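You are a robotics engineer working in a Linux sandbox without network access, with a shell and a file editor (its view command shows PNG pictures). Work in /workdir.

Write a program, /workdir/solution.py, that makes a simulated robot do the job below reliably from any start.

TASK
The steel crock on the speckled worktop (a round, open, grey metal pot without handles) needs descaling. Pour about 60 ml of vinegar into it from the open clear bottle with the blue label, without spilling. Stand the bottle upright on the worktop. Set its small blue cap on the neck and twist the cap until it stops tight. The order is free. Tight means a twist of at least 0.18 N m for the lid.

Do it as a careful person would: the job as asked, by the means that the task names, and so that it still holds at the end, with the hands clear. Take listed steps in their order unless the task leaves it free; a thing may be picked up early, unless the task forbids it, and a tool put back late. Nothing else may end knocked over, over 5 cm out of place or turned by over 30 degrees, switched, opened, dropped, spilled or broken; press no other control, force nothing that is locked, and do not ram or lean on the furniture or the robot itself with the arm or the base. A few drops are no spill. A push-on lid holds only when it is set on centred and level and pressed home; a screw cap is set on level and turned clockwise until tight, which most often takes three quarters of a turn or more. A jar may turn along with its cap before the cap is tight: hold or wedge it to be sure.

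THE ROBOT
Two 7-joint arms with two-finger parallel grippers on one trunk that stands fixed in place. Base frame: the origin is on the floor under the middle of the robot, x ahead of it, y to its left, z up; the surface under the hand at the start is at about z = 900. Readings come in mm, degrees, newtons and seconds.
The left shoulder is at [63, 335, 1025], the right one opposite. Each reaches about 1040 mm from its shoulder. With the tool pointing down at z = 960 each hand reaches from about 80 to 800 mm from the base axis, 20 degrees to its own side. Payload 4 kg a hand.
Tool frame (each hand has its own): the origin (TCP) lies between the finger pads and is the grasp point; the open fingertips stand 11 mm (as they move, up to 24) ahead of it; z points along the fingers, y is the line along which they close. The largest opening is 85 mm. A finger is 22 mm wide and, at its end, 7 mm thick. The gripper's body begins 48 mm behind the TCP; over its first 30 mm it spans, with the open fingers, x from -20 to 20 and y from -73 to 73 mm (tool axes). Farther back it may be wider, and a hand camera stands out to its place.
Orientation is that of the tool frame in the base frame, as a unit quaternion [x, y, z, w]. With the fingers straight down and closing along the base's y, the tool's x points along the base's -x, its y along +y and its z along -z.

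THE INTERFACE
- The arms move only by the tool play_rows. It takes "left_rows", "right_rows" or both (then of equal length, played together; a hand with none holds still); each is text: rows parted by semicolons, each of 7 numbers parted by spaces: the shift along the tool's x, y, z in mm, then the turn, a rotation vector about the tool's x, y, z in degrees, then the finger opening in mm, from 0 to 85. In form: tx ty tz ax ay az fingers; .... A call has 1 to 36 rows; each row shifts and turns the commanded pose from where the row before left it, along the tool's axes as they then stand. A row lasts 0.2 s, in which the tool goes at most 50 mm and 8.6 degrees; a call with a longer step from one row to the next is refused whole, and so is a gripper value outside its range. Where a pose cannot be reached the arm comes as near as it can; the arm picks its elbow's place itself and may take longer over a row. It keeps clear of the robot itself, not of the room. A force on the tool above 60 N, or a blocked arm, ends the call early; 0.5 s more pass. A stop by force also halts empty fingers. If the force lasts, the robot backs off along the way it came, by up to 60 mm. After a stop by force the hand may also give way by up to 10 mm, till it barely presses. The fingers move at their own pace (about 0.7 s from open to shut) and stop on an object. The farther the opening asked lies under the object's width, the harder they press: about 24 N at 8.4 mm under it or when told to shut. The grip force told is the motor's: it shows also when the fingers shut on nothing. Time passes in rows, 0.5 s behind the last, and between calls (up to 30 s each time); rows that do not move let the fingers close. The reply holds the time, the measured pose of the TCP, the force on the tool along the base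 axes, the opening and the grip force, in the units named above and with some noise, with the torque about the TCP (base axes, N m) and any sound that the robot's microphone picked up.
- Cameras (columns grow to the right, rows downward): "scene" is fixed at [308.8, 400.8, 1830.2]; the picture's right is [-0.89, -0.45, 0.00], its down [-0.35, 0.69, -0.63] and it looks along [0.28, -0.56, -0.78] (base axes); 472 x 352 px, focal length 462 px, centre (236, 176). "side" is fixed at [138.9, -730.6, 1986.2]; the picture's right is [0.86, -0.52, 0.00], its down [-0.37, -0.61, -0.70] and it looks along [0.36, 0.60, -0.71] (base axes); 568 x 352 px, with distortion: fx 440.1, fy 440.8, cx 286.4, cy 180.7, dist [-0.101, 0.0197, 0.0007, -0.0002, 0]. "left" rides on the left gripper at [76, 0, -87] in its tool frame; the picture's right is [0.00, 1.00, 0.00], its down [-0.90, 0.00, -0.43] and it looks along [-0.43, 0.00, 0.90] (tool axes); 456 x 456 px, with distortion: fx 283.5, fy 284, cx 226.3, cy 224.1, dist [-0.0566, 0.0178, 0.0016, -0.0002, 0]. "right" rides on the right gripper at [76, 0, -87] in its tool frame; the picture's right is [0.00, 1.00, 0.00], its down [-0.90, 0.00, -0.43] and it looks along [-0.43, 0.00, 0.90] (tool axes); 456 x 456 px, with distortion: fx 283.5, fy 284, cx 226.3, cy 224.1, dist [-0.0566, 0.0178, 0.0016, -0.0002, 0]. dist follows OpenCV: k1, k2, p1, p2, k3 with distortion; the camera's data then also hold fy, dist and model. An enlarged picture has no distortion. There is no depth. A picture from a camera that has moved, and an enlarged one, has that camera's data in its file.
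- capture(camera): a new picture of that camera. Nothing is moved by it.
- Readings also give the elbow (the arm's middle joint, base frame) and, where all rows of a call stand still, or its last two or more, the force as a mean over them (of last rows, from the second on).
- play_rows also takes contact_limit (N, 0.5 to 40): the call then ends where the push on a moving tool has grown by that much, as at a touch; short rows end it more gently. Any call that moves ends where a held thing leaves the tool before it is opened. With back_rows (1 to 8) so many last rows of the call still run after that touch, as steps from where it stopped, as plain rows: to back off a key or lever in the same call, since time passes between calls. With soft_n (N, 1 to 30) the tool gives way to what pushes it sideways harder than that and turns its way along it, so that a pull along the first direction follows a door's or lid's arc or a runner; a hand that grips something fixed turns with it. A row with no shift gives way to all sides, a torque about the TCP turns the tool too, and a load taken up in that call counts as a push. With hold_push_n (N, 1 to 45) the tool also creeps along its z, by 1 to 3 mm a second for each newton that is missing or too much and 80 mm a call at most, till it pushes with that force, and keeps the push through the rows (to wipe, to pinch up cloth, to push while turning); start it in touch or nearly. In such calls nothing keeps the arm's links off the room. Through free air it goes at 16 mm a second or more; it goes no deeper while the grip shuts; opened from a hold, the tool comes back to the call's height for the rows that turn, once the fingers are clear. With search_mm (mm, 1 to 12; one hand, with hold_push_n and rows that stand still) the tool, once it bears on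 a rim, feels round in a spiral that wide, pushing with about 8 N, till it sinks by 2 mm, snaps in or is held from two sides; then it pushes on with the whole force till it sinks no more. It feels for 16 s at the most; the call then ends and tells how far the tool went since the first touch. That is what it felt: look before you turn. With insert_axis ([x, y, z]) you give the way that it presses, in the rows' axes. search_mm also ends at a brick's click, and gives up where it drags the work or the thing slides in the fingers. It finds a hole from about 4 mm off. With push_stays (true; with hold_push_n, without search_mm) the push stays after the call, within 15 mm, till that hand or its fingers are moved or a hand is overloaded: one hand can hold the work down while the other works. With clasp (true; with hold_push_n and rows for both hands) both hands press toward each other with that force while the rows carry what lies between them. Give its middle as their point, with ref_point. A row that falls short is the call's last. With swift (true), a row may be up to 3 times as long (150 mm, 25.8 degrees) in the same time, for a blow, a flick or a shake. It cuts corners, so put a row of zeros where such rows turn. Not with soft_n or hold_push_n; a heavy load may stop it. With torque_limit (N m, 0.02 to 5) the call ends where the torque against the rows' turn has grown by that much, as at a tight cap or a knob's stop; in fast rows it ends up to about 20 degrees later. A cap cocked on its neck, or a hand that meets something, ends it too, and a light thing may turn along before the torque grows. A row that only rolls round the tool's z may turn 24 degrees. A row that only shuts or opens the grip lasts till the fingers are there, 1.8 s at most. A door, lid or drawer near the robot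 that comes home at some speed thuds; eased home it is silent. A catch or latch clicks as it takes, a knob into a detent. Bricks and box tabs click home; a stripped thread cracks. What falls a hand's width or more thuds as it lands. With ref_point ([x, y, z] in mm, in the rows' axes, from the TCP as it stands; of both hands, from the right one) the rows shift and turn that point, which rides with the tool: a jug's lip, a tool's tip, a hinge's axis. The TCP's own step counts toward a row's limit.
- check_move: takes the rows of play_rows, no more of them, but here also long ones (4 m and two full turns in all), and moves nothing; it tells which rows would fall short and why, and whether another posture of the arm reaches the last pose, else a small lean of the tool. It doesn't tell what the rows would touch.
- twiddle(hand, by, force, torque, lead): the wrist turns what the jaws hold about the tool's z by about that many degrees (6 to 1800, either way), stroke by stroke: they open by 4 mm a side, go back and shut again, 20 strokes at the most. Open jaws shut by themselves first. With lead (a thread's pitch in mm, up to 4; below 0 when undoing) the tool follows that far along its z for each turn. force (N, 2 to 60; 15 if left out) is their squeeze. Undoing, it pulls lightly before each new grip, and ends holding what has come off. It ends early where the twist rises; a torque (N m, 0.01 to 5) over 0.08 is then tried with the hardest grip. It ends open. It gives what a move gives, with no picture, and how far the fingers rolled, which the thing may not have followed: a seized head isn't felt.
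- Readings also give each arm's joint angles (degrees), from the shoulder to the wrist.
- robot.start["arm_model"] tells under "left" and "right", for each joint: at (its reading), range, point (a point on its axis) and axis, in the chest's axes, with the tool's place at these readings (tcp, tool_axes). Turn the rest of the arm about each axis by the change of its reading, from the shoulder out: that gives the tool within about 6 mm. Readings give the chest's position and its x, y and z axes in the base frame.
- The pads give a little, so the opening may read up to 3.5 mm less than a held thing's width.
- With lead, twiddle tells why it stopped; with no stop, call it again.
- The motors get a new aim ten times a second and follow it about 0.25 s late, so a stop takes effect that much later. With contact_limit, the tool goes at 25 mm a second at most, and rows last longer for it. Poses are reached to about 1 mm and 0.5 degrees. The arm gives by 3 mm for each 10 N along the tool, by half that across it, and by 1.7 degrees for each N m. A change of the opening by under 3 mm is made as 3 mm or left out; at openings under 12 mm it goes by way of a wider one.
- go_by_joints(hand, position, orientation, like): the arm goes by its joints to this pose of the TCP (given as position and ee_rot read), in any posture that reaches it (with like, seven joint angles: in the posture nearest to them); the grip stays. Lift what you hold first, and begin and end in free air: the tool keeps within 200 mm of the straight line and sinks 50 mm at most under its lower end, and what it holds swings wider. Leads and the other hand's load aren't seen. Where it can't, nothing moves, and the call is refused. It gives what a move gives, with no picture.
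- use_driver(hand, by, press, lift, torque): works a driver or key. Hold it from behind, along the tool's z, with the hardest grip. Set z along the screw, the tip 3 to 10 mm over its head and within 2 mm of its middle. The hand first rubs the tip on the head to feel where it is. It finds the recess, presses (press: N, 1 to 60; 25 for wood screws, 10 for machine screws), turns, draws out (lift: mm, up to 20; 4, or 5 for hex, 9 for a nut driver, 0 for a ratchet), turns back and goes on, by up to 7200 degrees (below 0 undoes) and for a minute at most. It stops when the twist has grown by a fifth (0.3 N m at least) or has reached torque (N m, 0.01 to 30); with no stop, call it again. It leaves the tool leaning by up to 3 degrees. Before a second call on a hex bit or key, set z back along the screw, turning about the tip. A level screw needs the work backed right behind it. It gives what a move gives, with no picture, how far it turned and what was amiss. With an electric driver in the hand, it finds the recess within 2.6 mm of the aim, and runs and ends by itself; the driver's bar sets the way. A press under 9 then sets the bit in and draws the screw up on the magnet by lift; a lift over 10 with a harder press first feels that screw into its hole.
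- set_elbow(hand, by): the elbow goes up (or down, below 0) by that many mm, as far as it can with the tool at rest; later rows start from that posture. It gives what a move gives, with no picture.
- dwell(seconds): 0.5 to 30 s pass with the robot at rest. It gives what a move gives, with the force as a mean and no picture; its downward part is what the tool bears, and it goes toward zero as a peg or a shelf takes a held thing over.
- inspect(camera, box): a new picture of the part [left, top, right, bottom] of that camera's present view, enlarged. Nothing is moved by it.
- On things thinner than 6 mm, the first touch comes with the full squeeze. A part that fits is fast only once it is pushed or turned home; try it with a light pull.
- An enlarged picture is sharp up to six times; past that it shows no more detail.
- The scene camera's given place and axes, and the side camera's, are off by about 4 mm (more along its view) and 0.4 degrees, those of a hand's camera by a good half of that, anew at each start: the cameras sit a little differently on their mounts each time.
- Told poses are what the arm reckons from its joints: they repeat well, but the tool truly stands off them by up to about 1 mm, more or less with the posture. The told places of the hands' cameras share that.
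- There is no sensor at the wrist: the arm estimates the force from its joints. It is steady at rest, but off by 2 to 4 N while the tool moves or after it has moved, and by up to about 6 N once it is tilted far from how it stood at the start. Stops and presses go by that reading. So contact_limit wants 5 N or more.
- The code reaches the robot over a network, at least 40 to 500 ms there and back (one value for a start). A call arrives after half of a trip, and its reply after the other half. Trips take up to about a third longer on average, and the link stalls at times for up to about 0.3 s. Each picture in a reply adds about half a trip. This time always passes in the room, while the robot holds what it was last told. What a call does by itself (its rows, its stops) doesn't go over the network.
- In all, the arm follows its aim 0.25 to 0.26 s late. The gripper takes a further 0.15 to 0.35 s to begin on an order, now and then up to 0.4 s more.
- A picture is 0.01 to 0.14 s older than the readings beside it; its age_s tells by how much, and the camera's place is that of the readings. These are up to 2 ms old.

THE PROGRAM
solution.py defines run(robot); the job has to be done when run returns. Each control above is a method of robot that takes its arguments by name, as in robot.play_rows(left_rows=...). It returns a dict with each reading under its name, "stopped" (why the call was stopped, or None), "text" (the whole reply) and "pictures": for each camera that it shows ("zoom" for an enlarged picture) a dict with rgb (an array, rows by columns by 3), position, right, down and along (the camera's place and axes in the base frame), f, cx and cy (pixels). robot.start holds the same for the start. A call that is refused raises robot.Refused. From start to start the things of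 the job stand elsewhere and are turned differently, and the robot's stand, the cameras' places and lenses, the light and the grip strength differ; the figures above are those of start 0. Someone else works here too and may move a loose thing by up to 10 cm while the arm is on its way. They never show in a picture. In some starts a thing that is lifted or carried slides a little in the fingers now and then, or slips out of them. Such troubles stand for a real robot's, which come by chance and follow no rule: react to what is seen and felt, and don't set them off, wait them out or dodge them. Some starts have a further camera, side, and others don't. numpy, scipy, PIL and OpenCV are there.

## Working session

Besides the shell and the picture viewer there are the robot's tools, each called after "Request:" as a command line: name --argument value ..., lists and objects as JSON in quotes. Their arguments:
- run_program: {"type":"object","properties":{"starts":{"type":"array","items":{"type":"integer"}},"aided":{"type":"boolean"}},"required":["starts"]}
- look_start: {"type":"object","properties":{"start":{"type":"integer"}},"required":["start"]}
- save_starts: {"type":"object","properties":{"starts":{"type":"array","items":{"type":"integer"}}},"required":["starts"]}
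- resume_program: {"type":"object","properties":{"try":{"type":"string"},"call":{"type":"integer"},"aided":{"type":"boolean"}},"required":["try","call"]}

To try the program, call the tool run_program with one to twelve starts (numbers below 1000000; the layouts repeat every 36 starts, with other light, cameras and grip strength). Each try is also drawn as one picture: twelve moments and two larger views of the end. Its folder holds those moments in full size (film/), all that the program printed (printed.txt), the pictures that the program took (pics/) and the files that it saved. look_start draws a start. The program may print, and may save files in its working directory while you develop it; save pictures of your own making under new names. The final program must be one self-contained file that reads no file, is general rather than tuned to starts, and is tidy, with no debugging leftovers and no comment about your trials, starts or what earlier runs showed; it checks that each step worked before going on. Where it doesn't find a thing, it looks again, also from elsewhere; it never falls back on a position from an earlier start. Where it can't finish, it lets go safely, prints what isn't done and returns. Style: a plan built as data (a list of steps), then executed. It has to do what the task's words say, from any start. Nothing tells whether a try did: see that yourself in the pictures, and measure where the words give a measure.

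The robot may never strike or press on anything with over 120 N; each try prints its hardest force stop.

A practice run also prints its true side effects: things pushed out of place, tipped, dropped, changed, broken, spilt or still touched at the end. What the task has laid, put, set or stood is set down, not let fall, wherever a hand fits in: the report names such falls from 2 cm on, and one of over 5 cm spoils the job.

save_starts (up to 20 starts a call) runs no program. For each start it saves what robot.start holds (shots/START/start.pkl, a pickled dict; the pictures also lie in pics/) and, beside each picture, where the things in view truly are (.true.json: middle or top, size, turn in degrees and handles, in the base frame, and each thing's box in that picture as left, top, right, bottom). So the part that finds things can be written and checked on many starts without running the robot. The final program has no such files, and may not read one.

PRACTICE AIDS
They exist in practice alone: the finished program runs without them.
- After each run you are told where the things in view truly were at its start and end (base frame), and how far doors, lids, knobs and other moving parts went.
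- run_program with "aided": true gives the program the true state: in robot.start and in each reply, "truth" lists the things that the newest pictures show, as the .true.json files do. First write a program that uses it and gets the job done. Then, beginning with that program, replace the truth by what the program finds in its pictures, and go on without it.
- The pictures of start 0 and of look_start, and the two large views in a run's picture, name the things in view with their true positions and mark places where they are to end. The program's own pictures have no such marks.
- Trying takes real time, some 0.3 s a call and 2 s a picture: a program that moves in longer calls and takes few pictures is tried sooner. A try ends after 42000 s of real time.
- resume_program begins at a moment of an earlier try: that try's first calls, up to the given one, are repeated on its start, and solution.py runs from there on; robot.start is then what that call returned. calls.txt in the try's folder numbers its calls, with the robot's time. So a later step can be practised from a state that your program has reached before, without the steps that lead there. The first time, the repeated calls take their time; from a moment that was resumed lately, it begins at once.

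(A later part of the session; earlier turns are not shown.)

View /workdir/v/m0.jpg

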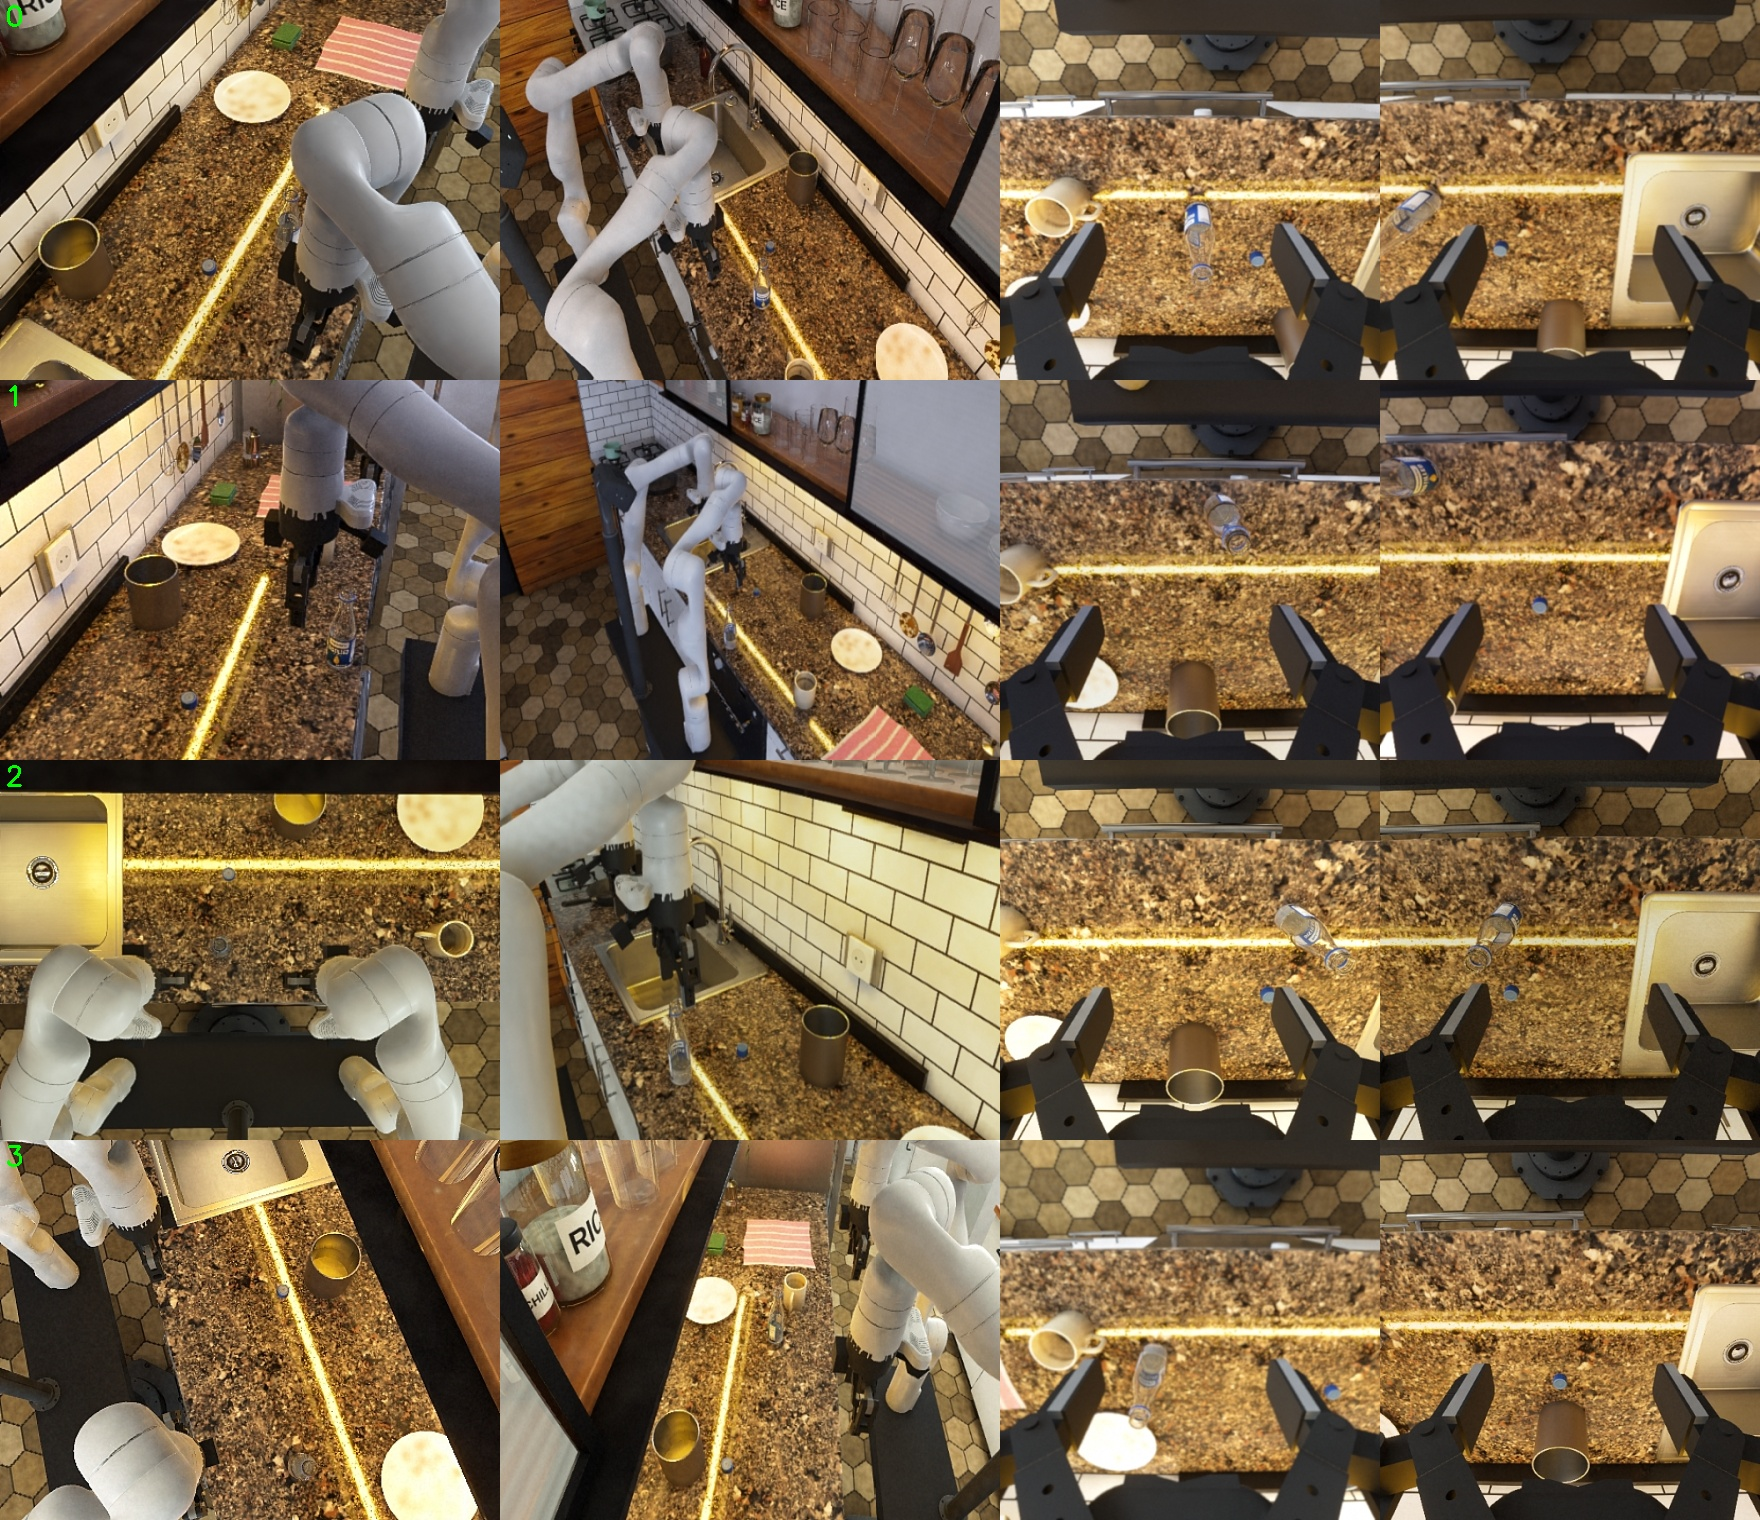

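View /workdir/v/m1.jpg

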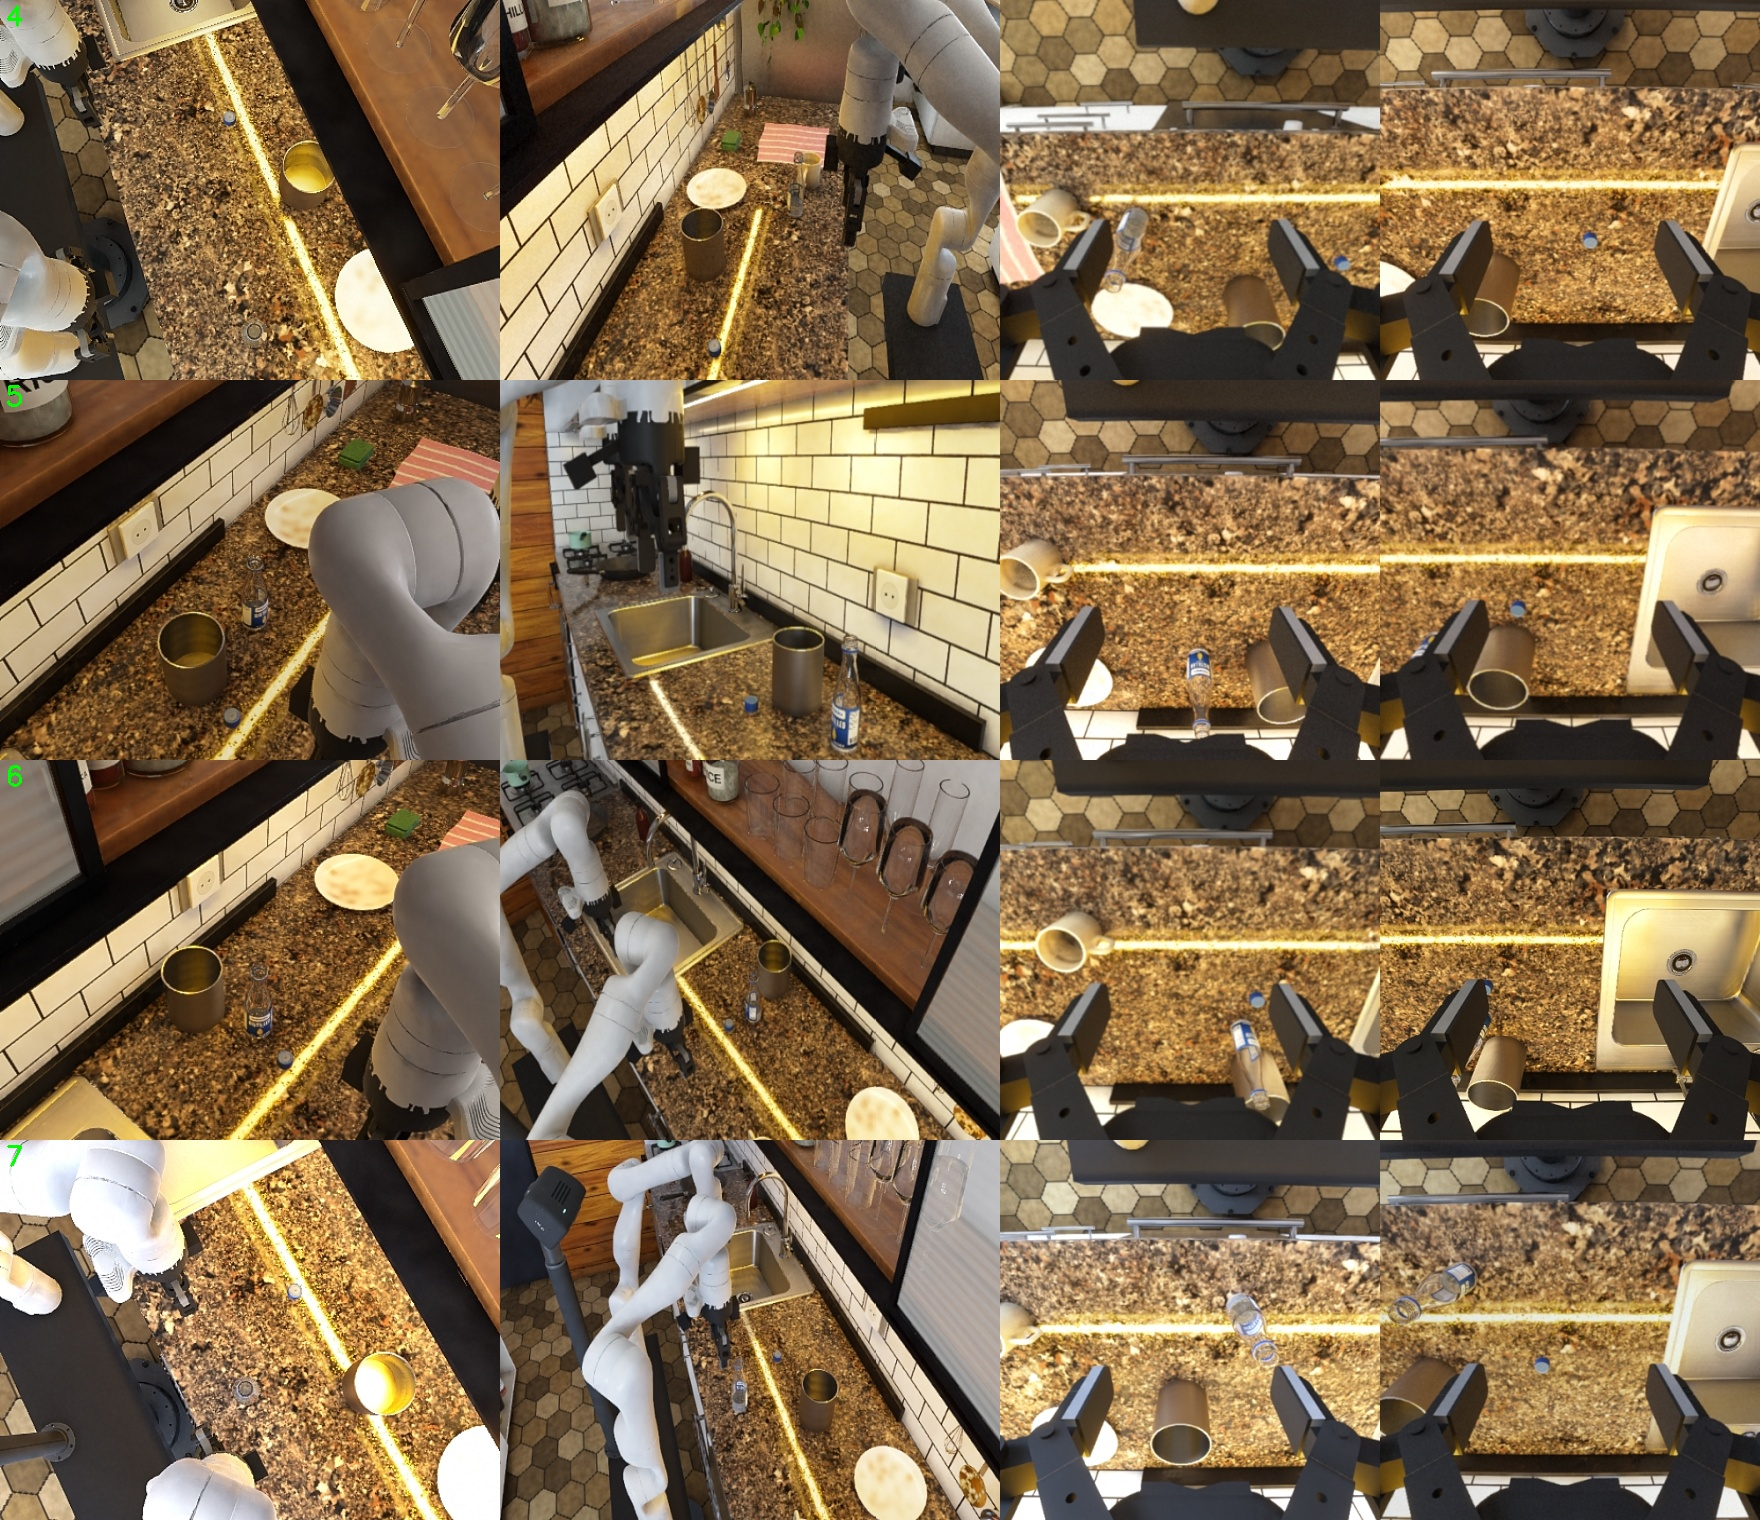

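View /workdir/v/m3.jpg

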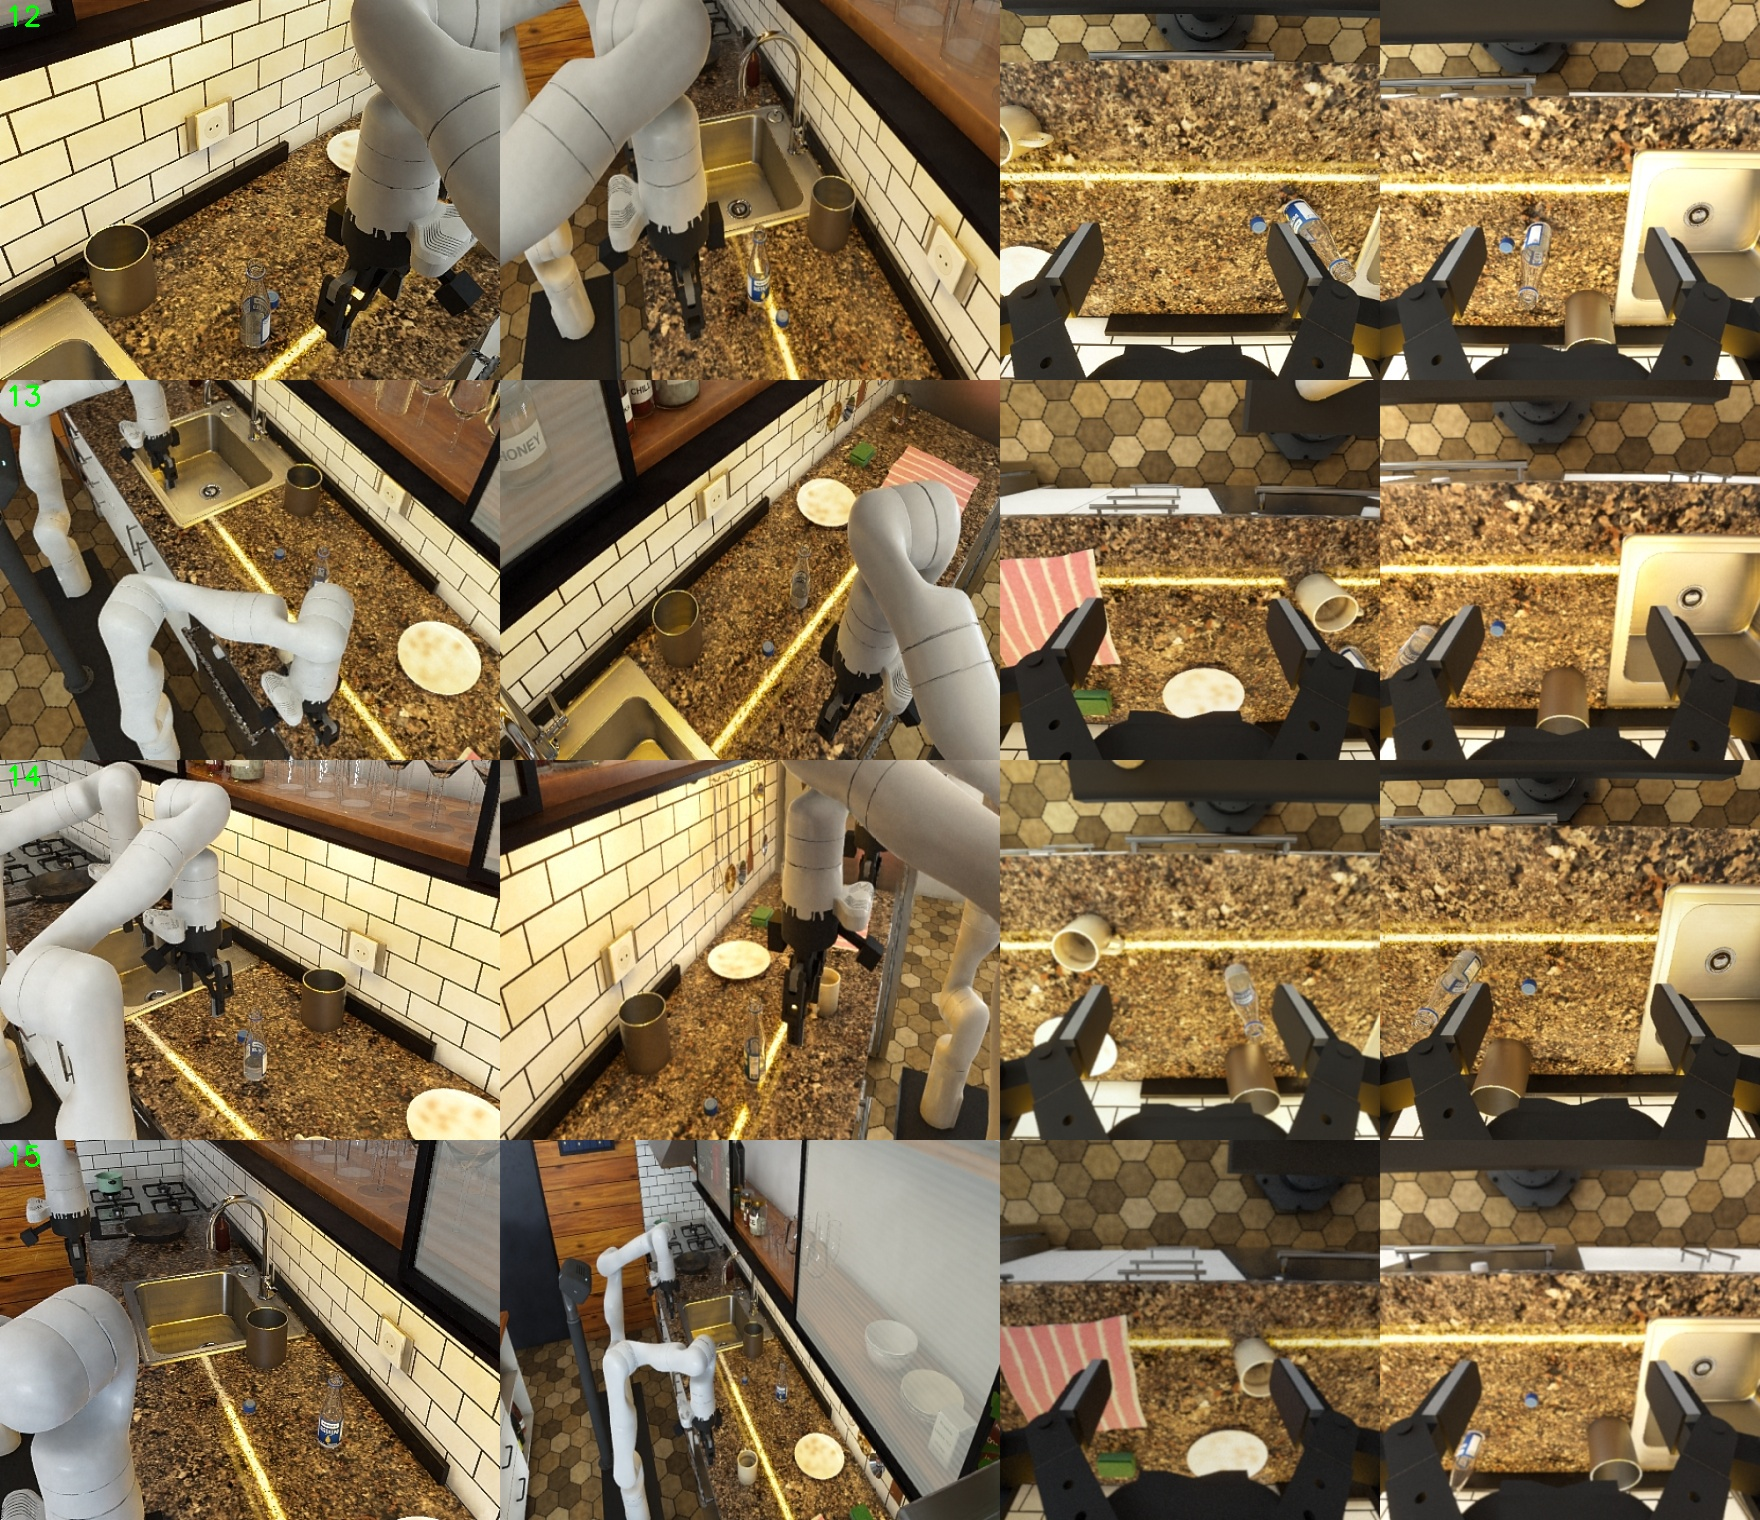

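```bash
cd /workdir; mkdir -p dev; cat > dev/base.py <<'E'
import pickle, time
import numpy as np, cv2
from scipy.spatial.transform import Rotation as Rot

def unit(v):
    v=np.asarray(v,float); return v/np.linalg.norm(v)
def rot(axis,deg): return Rot.from_rotvec(unit(axis)*np.radians(deg)).as_matrix()
def side_R(yaw,pitch):
    """tool z toward heading yaw, pitched down, camera on top"""
    y,p=np.radians([yaw,pitch])
    z=np.array([np.cos(y)*np.cos(p),np.sin(y)*np.cos(p),-np.sin(p)])
    x=np.array([np.cos(y)*np.sin(p),np.sin(y)*np.sin(p),np.cos(p)])
    return np.column_stack([x,np.cross(z,x),z])
class Dev:
    def __init__(s,robot):
        s.r=robot; s.last=robot.start; s.n=0; s.log=[]
        s.w={h:min(85,robot.start[h+'_width']) for h in('left','right')}
    def pose(s,h):
        return np.array(s.last[h+'_position']),Rot.from_quat(s.last[h+'_ee_rot']).as_matrix()
    def call(s,name,**k):
        r=getattr(s.r,name)(**k)
        if 'left_position' in r: s.last=r
        s.log.append((name,k,{a:b for a,b in r.items() if a!='pictures'}))
        if r.get('stopped'): print('STOPPED',name,r['stopped'])
        return r
    def path(s,h,poses,w=None,**k):
        if w is not None: s.w[h]=w
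        p,R=s.pose(h); rows=[]
        for q,S in poses:
            rows.append(' '.join('%.3f'%v for v in [*(R.T@(q-p)),*Rot.from_matrix(R.T@S).as_rotvec(degrees=True),s.w[h]]))
            p,R=q,S
        for i in range(0,len(rows),36):
            r=s.call('play_rows',**{h+'_rows':';'.join(rows[i:i+36])},**k)
            if r['stopped']: break
        return r
    def move(s,h,q,S=None,w=None,v=30,a=7,**k):
        p,R=s.pose(h); q=np.asarray(q,float)
        if S is None: S=R
        rv=Rot.from_matrix(R.T@S).as_rotvec()
        n=int(max(1,np.ceil(np.linalg.norm(q-p)/v),np.ceil(np.degrees(np.linalg.norm(rv))/a)))
        return s.path(h,[(p+(q-p)*t,R@Rot.from_rotvec(rv*t).as_matrix()) for t in np.arange(1,n+1)/n],w,**k)
    def joints(s,h,q,S,like=None):
        k={} if like is None else {'like':[float(x) for x in like]}
        return s.call('go_by_joints',hand=h,position=[float(x) for x in q],orientation=[float(x) for x in Rot.from_matrix(S).as_quat()],**k)
    def cap(s,c):
        r=s.call('capture',camera=c); return r['pictures'][c]
    def zoom(s,c,box):
        r=s.call('inspect',camera=c,box=[int(round(b)) for b in box]); return r['pictures']['zoom']
    def zoom_at(s,c,pic,P,half):
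        u=project(pic,P); H,W=pic['rgb'].shape[:2]
        u=np.clip(u,half,[W-half,H-half])
        return s.zoom(c,[u[0]-half,u[1]-half,u[0]+half,u[1]+half])
    def show(s,h,tag=''):
        L=s.last; print(tag,'t',L['t'],h,L[h+'_position'],L[h+'_ee_rot'],'F',L[h+'_ft_force'],'M',L[h+'_moment'],'w',L[h+'_width'],L[h+'_grasp_force'],'q',L[h+'_joint angles'],'el',L[h+'_elbow'])
    def save(s): pickle.dump(s.log,open('log.pkl','wb'))
def project(pic,P):
    d=np.asarray(P,float)-pic['position']
    z=d@pic['along']; x=d@pic['right']/z; y=d@pic['down']/z
    if 'dist' in pic:
        k1,k2,p1,p2,k3=pic['dist']; r=x*x+y*y; g=1+r*(k1+r*(k2+r*k3))
        x,y=x*g+2*p1*x*y+p2*(r+2*x*x),y*g+p1*(r+2*y*y)+2*p2*x*y
    return np.stack([pic['cx']+pic['f']*x,pic['cy']+pic.get('fy',pic['f'])*y],-1)
def truth(r,name):
    for t in r['truth']['things'] if isinstance(r['truth'],dict) else r['truth']:
        if t['name']==name: return t
E
cat > dev/e1.py <<'E'
def run(robot):
    d=Dev(robot)
    print([a for a in dir(robot) if not a.startswith('__')])
    print(robot.start['truth'])
    B=np.array(truth(robot.start,'condiment bottle')['centre'])
    r=d.move('right',d.pose('right')[0]+[0,-40,0]); print(r.keys(), list(r['pictures']), r['text'])
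    r=d.call('check_move',right_rows='0 0 0 0 0 90 85; 2000 0 0 0 0 0 85'); print(r)
    S=side_R(35,10)
    q=B+[0,0,30]-S[:,2]*130
    d.joints('right',q+[0,0,120],S); d.show('right')
    print(d.last['text'])
    d.move('right',q,S); d.show('right')
    p=d.cap('right'); print({k:v for k,v in p.items() if k!='rgb'})
    z=d.zoom_at('right',p,B,125); print({k:v if k!='rgb' else v.shape for k,v in z.items()})
    z=d.zoom_at('right',p,B+[0,0,80],40); print({k:v if k!='rgb' else v.shape for k,v in z.items()})
    z=d.zoom_at('right',p,B+[0,0,0],60)
    z=d.zoom_at('right',p,B+[0,0,-60],60)
    print(d.last['text'])
    d.cap('side'); d.cap('scene')
    d.save()
E
cat dev/base.py dev/e1.py > solution.py
```

```text
(no output)
```

Request:
run_program --starts '[25]' --aided true

```text
start 25: the program crashed; ended at 1 s after 2 calls; force stops 0; side effects: none; picture: runs/003_start25/film.png
truly, at the start (base frame, mm): condiment bottle middle [608.0, -126.0, 993.0], turned -87.0 degrees; steel crock middle [807.0, -13.0, 962.0], turned -152.0 degrees; right kitchen unit worktop top [630.0, -518.0, 900.0], turned -90.0 degrees; lid middle [630.0, 20.0, 909.0], turned -90.0 degrees
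truly, at the end (base frame, mm): condiment bottle middle [608.0, -126.0, 993.0], turned -87.0 degrees; steel crock middle [807.0, -13.0, 962.0], turned -152.0 degrees; right kitchen unit worktop top [630.0, -518.0, 900.0], turned -90.0 degrees; lid middle [630.0, 20.0, 909.0], turned -90.0 degrees
['Refused', '_answer', '_n', 'start']
[{'name': 'condiment bottle', 'centre': [608.0, -126.0, 993.0], 'size': [53.0, 53.0, 186.0], 'yaw': -87.0, 'tilt': 0, 'foot_top_z': [900.0, 1086.0]}, {'name': 'steel crock', 'centre': [807.0, -13.0, 962.0], 'size': [116.0, 116.0, 125.0], 'yaw': -152.0, 'tilt': 0, 'foot_top_z': [900.0, 1025.0]}, {'name': 'right kitchen unit worktop', 'top': [630.0, -518.0, 900.0], 'size': [1536.0, 596.0], 'yaw': -90.0}, {'name': 'lid', 'centre': [630.0, 20.0, 909.0], 'size': [32.0, 32.0, 18.0], 'yaw': -90.0, 'tilt': 0, 'foot_top_z': [900.0, 918.0]}]
dict_keys(['stopped', 'text', 't', 'left_position', 'left_ee_rot', 'left_ft_force', 'left_moment', 'left_width', 'left_grasp_force', 'left_joint angles', 'left_elbow', 'right_position', 'right_ee_rot', 'right_ft_force', 'right_moment', 'right_width', 'right_grasp_force', 'right_joint angles', 'right_elbow', "right joints allow a turn about the tool's z of", 'chest position', 'chest axes', 'truth', 'pictures']) [] t: 1.0
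left_position: [362.5, 100.7, 1236.0]
left_ee_rot: [0.0, 1.0, 0.0, 0.0]
left_ft_force: [-0.1, 0.0, 0.0]
left_moment: [0.0, -0.01, 0.01]
left_width: 85.2
left_grasp_force: 0.1
left_joint angles: [30.6, 12.0, -9.1, 57.9, 2.0, 110.2, 141.2]
left_elbow: [136.9, 290.9, 1436.8]
right_position: [319.7, -238.8, 1235.2]
right_ee_rot: [0.0, 1.0, 0.001, -0.001]
right_ft_force: [0.5, 2.9, 0.1]
right_moment: [-0.62, 0.14, 0.09]
right_width: 85.2
right_grasp_force: 0.1
right_joint angles: [39.8, -3.8, 18.7, 75.1, 1.2, 108.6, 159.2]
right_elbow: [44.1, -350.9, 1445.2]
right joints allow a turn about the tool's z of: [330.0, -10.0]
chest position: [0.1, 0.0, 1024.7]
chest axes: [[1.0, 0.0, 0.0], [0.0, 1.0, 0.0], [0.0, 0.0, 1.0]]
Traceback (most recent call last):
  File "solution.py", line 72, in run
    r=d.call('check_move',right_rows='0 0 0 0 0 90 85; 2000 0 0 0 0 0 85'); print(r)
  File "solution.py", line 21, in call
    r=getattr(s.r,name)(**k)
Refused: 2000.0 is not a number from -1500 to 1500
```

```bash
cd /workdir; sed -i 's/2000 0 0 0 0 0 85/1200 0 0 0 0 0 85/; s/print(r.keys(), list(r\[.pictures.\]), r\[.text.\])/pass/' dev/e1.py; sed -i "s/; print(r)$/; print(r['text'], list(r))/" dev/e1.py; cat dev/base.py dev/e1.py > solution.py
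```

```text
(no output)
```

Request:
run_program --starts '[25]' --aided true

```text
start 25: the program ran to its end; ended at 12 s after 11 calls; force stops 0; side effects: none; picture: runs/004_start25/film.png
truly, at the start (base frame, mm): condiment bottle middle [608.0, -126.0, 993.0], turned -87.0 degrees; steel crock middle [807.0, -13.0, 962.0], turned -152.0 degrees; right kitchen unit worktop top [630.0, -518.0, 900.0], turned -90.0 degrees; lid middle [630.0, 20.0, 909.0], turned -90.0 degrees
truly, at the end (base frame, mm): condiment bottle middle [608.0, -126.0, 993.0], turned -87.0 degrees; steel crock middle [807.0, -13.0, 962.0], turned -152.0 degrees; right kitchen unit worktop top [630.0, -518.0, 900.0], turned -90.0 degrees; lid middle [630.0, 20.0, 909.0], turned -90.0 degrees; dishwasher program dial middle [333.0, -105.0, 777.0], turned to 0.0 degrees (shut 0.0, open 240.0); mug middle [473.0, -592.0, 944.0], turned 79.0 degrees
truly, parts that move: dishwasher program dial turns from 0 (shut) to 240 (open) degrees: 0 at the start, 0 to 0 on the way, 0 at the end
left_moment: [0.22, -0.11, -0.13]
left_width: 85.2
left_grasp_force: 0.0
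left_joint angles: [30.6, 12.0, -9.2, 57.9, 2.0, 110.2, 141.2]
left_elbow: [136.9, 290.9, 1436.8]
right_position: [502.9, -199.3, 1165.1]
right_ee_rot: [0.732, 0.23, 0.612, -0.193]
right_ft_force: [-0.7, 1.3, 5.2]
right_moment: [-0.55, 0.74, -0.18]
right_width: 85.2
right_grasp_force: 0.0
right_joint angles: [-48.2, -2.5, -33.3, 137.9, -114.5, 56.2, 139.0]
right_elbow: [41.0, -318.2, 1444.9]
chest position: [0.1, 0.0, 1024.7]
chest axes: [[1.0, 0.0, 0.0], [0.0, 1.0, 0.0], [0.0, 0.0, 1.0]]
 t 10.2 right [504.7, -199.6, 1095.4] [0.731, 0.232, 0.612, -0.194] F [-0.3, 2.0, 4.7] M [-0.46, 0.7, -0.17] w 85.2 0.0 q [-59.8, 19.5, -56.9, 145.0, -134.9, 51.5, 175.4] el [121.0, -451.0, 1422.9]
{'position': array([ 445.3, -242. , 1184.3]), 'right': array([ 0.5769, -0.8168,  0.0009]), 'down': array([-0.4746, -0.3362, -0.8136]), 'along': array([ 0.6648,  0.4688, -0.5816]), 'f': 283.5, 'cx': 226.3, 'cy': 224.1, 'fy': 284.0, 'dist': array([-0.0566,  0.0178,  0.0016, -0.0002,  0.    ]), 'model': 'radial', 'age_s': 0.026}
{'position': array([ 445.4, -242. , 1184.3]), 'right': array([ 0.5769, -0.8168,  0.001 ]), 'down': array([-0.4745, -0.3362, -0.8136]), 'along': array([ 0.6648,  0.4688, -0.5815]), 'f': 504.6, 'cx': 230.1, 'cy': 153.1, 'age_s': 0.015, 'rgb': (456, 456, 3)}
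{'position': array([ 445.4, -242. , 1184.3]), 'right': array([ 0.5769, -0.8168,  0.0011]), 'down': array([-0.4745, -0.3362, -0.8136]), 'along': array([ 0.6649,  0.4688, -0.5815]), 'f': 1606.4, 'cx': 235.4, 'cy': 410.9, 'age_s': 0.017, 'rgb': (456, 456, 3)}
t: 10.2
left_position: [362.6, 100.7, 1235.9]
left_ee_rot: [0.0, 1.0, 0.0, 0.0]
left_ft_force: [0.2, -1.9, 0.9]
left_moment: [0.26, 0.08, -0.11]
left_width: 85.2
left_grasp_force: 0.0
left_joint angles: [30.6, 12.0, -9.2, 57.9, 2.0, 110.2, 141.2]
left_elbow: [136.9, 290.9, 1436.8]
right_position: [504.7, -199.6, 1095.4]
right_ee_rot: [0.731, 0.232, 0.612, -0.194]
right_ft_force: [-0.3, 2.0, 4.7]
right_moment: [-0.46, 0.7, -0.17]
right_width: 85.2
right_grasp_force: 0.0
right_joint angles: [-59.8, 19.5, -56.9, 145.0, -134.9, 51.5, 175.4]
right_elbow: [121.0, -451.0, 1422.9]
right hand out of reach, approached as far as the arm can: row 3 (row 3: joint 4, 7 at its end (1 is at the shoulder); short by 20.0 mm and 0.0 degrees)
right joints allow a turn about the tool's z of: [360.0, 0.0]
chest position: [0.1, 0.0, 1024.7]
chest axes: [[1.0, 0.0, 0.0], [0.0, 1.0, 0.0], [0.0, 0.0, 1.0]]
```

```bash
cd /workdir; ls -R runs/004_start25; head -30 runs/004_start25/printed.txt | cut -c1-600; cat runs/004_start25/calls.txt | cut -c1-200
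```

```text
runs/004_start25:
calls.txt
film
film.png
log.pkl
pics
printed.txt
solution.py

runs/004_start25/film:
00_0s.png
01_0s.png
02_8s.png
03_8s.png
04_8s.png
05_8s.png
06_12s.png
07_12s.png
08_12s.png
09_12s.png
10_12s.png
11_12s.png

runs/004_start25/pics:
000_left.json
000_left.png
000_right.json
000_right.png
000_scene.json
000_scene.png
000_side.json
000_side.png
006_right.json
006_right.png
007_zoom.json
007_zoom.png
008_zoom.json
008_zoom.png
009_zoom.json
009_zoom.png
010_zoom.json
010_zoom.png
011_side.json
011_side.png
012_scene.json
012_scene.png
['Refused', '_answer', '_n', 'start']
[{'name': 'condiment bottle', 'centre': [608.0, -126.0, 993.0], 'size': [53.0, 53.0, 186.0], 'yaw': -87.0, 'tilt': 0, 'foot_top_z': [900.0, 1086.0]}, {'name': 'steel crock', 'centre': [807.0, -13.0, 962.0], 'size': [116.0, 116.0, 125.0], 'yaw': -152.0, 'tilt': 0, 'foot_top_z': [900.0, 1025.0]}, {'name': 'right kitchen unit worktop', 'top': [630.0, -518.0, 900.0], 'size': [1536.0, 596.0], 'yaw': -90.0}, {'name': 'lid', 'centre': [630.0, 20.0, 909.0], 'size': [32.0, 32.0, 18.0], 'yaw': -90.0, 'tilt': 0, 'foot_top_z': [900.0, 918.0]}]
right hand would fall short: row 2 (row 2: the arm would meet the other arm; short by 944.0 mm and 0.0 degrees; no clear posture reaches the last pose from here) ['stopped', 'text', 'right hand would fall short', 'truth', 'pictures']
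 t 7.9 right [502.9, -199.3, 1165.1] [0.732, 0.23, 0.612, -0.193] F [-0.7, 1.3, 5.2] M [-0.55, 0.74, -0.18] w 85.2 0.0 q [-48.2, -2.5, -33.3, 137.9, -114.5, 56.2, 139.0] el [41.0, -318.2, 1444.9]
t: 7.9
left_position: [362.6, 100.7, 1236.0]
left_ee_rot: [0.0, 1.0, 0.0, 0.0]
left_ft_force: [-0.3, -1.1, 0.2]
left_moment: [0.22, -0.11, -0.13]
left_width: 85.2
left_grasp_force: 0.0
left_joint angles: [30.6, 12.0, -9.2, 57.9, 2.0, 110.2, 141.2]
left_elbow: [136.9, 290.9, 1436.8]
right_position: [502.9, -199.3, 1165.1]
right_ee_rot: [0.732, 0.23, 0.612, -0.193]
right_ft_force: [-0.7, 1.3, 5.2]
right_moment: [-0.55, 0.74, -0.18]
right_width: 85.2
right_grasp_force: 0.0
right_joint angles: [-48.2, -2.5, -33.3, 137.9, -114.5, 56.2, 139.0]
right_elbow: [41.0, -318.2, 1444.9]
chest position: [0.1, 0.0, 1024.7]
chest axes: [[1.0, 0.0, 0.0], [0.0, 1.0, 0.0], [0.0, 0.0, 1.0]]
 t 10.2 right [504.7, -199.6, 1095.4] [0.731, 0.232, 0.612, -0.194] F [-0.3, 2.0, 4.7] M [-0.46, 0.7, -0.17] w 85.2 0.0 q [-59.8, 19.5, -56.9, 145.0, -134.9, 51.5, 175.4] el [121.0, -451.0, 1422.9]
{'position': array([ 445.3, -242. , 1184.3]), 'right': array([ 0.5769, -0.8168,  0.0009]), 'down': array([-0.4746, -0.3362, -0.8136]), 'along': array([ 0.6648,  0.4688, -0.5816]), 'f': 283.5, 'cx': 226.3, 'cy': 224.1, 'fy': 284.0, 'dist': array([-0.0566,  0.0178,  0.0016, -0.0002,  0.    ]), 'model': 'radial', 'age_s': 0.026}
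{'position': array([ 445.4, -242. , 1184.3]), 'right': array([ 0.5769, -0.8168,  0.001 ]), 'down': array([-0.4745, -0.3362, -0.8136]), 'along': array([ 0.6648,  0.4688, -0.5815]), 'f': 504.6, 'cx': 230.1, 'cy': 153.1, 'age_s': 0.015, 'rgb': (456, 456, 3)}
{'position': array([ 445.4, -242. , 1184.3]), 'right': array([ 0.5769, -0.8168,  0.0011]), 'down': array([-0.4745, -0.3362, -0.8136]), 'along': array([ 0.6649,  0.4688, -0.5815]), 'f': 1606.4, 'cx': 235.4, 'cy': 410.9, 'age_s': 0.017, 'rgb': (456, 456, 3)}
t: 10.2
left_position: [362.6, 100.7, 1235.9]
left_ee_rot: [0.0, 1.0, 0.0, 0.0]
1 1.0 s play_rows
2 1.2 s check_move
3 7.9 s go_by_joints
4 10.2 s play_rows
5 10.4 s capture
6 10.7 s inspect
7 10.9 s inspect
8 11.2 s inspect
9 11.5 s inspect
10 11.8 s capture
11 12.1 s capture
```

View /workdir/runs/004_start25/film.png

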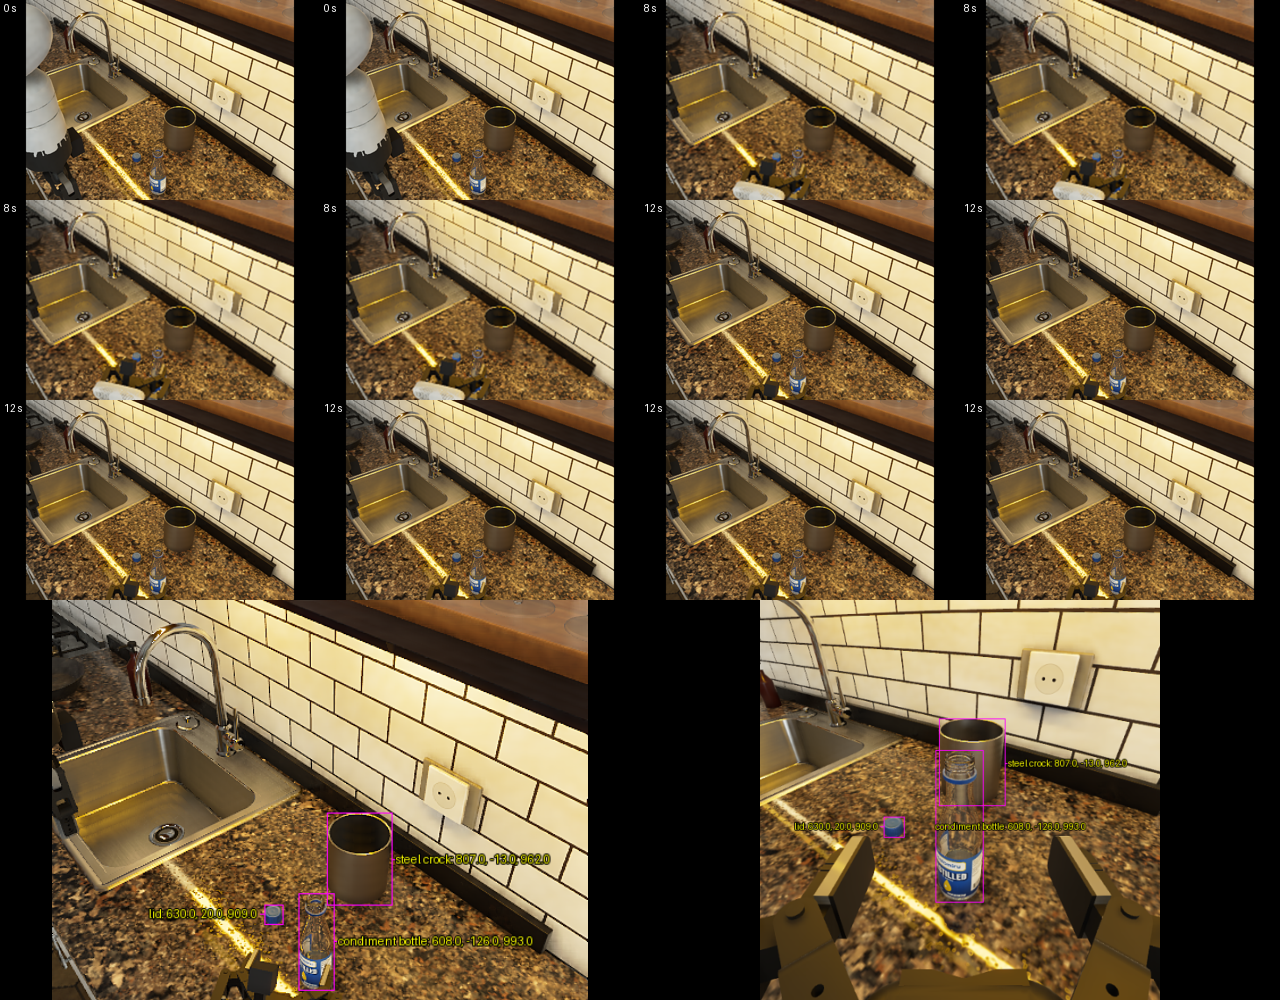

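```bash
cd /workdir; cat > dev/tile.py <<'E'
import sys,cv2,numpy as np
def tile(files,out,cols=4,size=456,labels=None):
    ims=[]
    for i,f in enumerate(files):
        im=cv2.imread(f) if isinstance(f,str) else f
        h,w=im.shape[:2]; k=size/max(h,w)
        im=cv2.resize(im,(int(w*k),int(h*k)),interpolation=cv2.INTER_AREA if k<1 else cv2.INTER_CUBIC)
        c=np.zeros((size,size,3),np.uint8); c[:im.shape[0],:im.shape[1]]=im
        lab=labels[i] if labels else (f.split('/')[-1][:-4] if isinstance(f,str) else str(i))
        cv2.putText(c,str(lab),(3,14),0,0.5,(0,255,0),1); ims.append(c)
    while len(ims)%cols: ims.append(np.zeros_like(ims[0]))
    cv2.imwrite(out,np.vstack([np.hstack(ims[i:i+cols]) for i in range(0,len(ims),cols)]),[cv2.IMWRITE_JPEG_QUALITY,90])
if __name__=='__main__':
    tile(sys.argv[4:],sys.argv[1],int(sys.argv[2]),int(sys.argv[3]))
E
python3 dev/tile.py v/a.jpg 2 600 runs/004_start25/pics/*zoom.png
```

```text
(no output)
```

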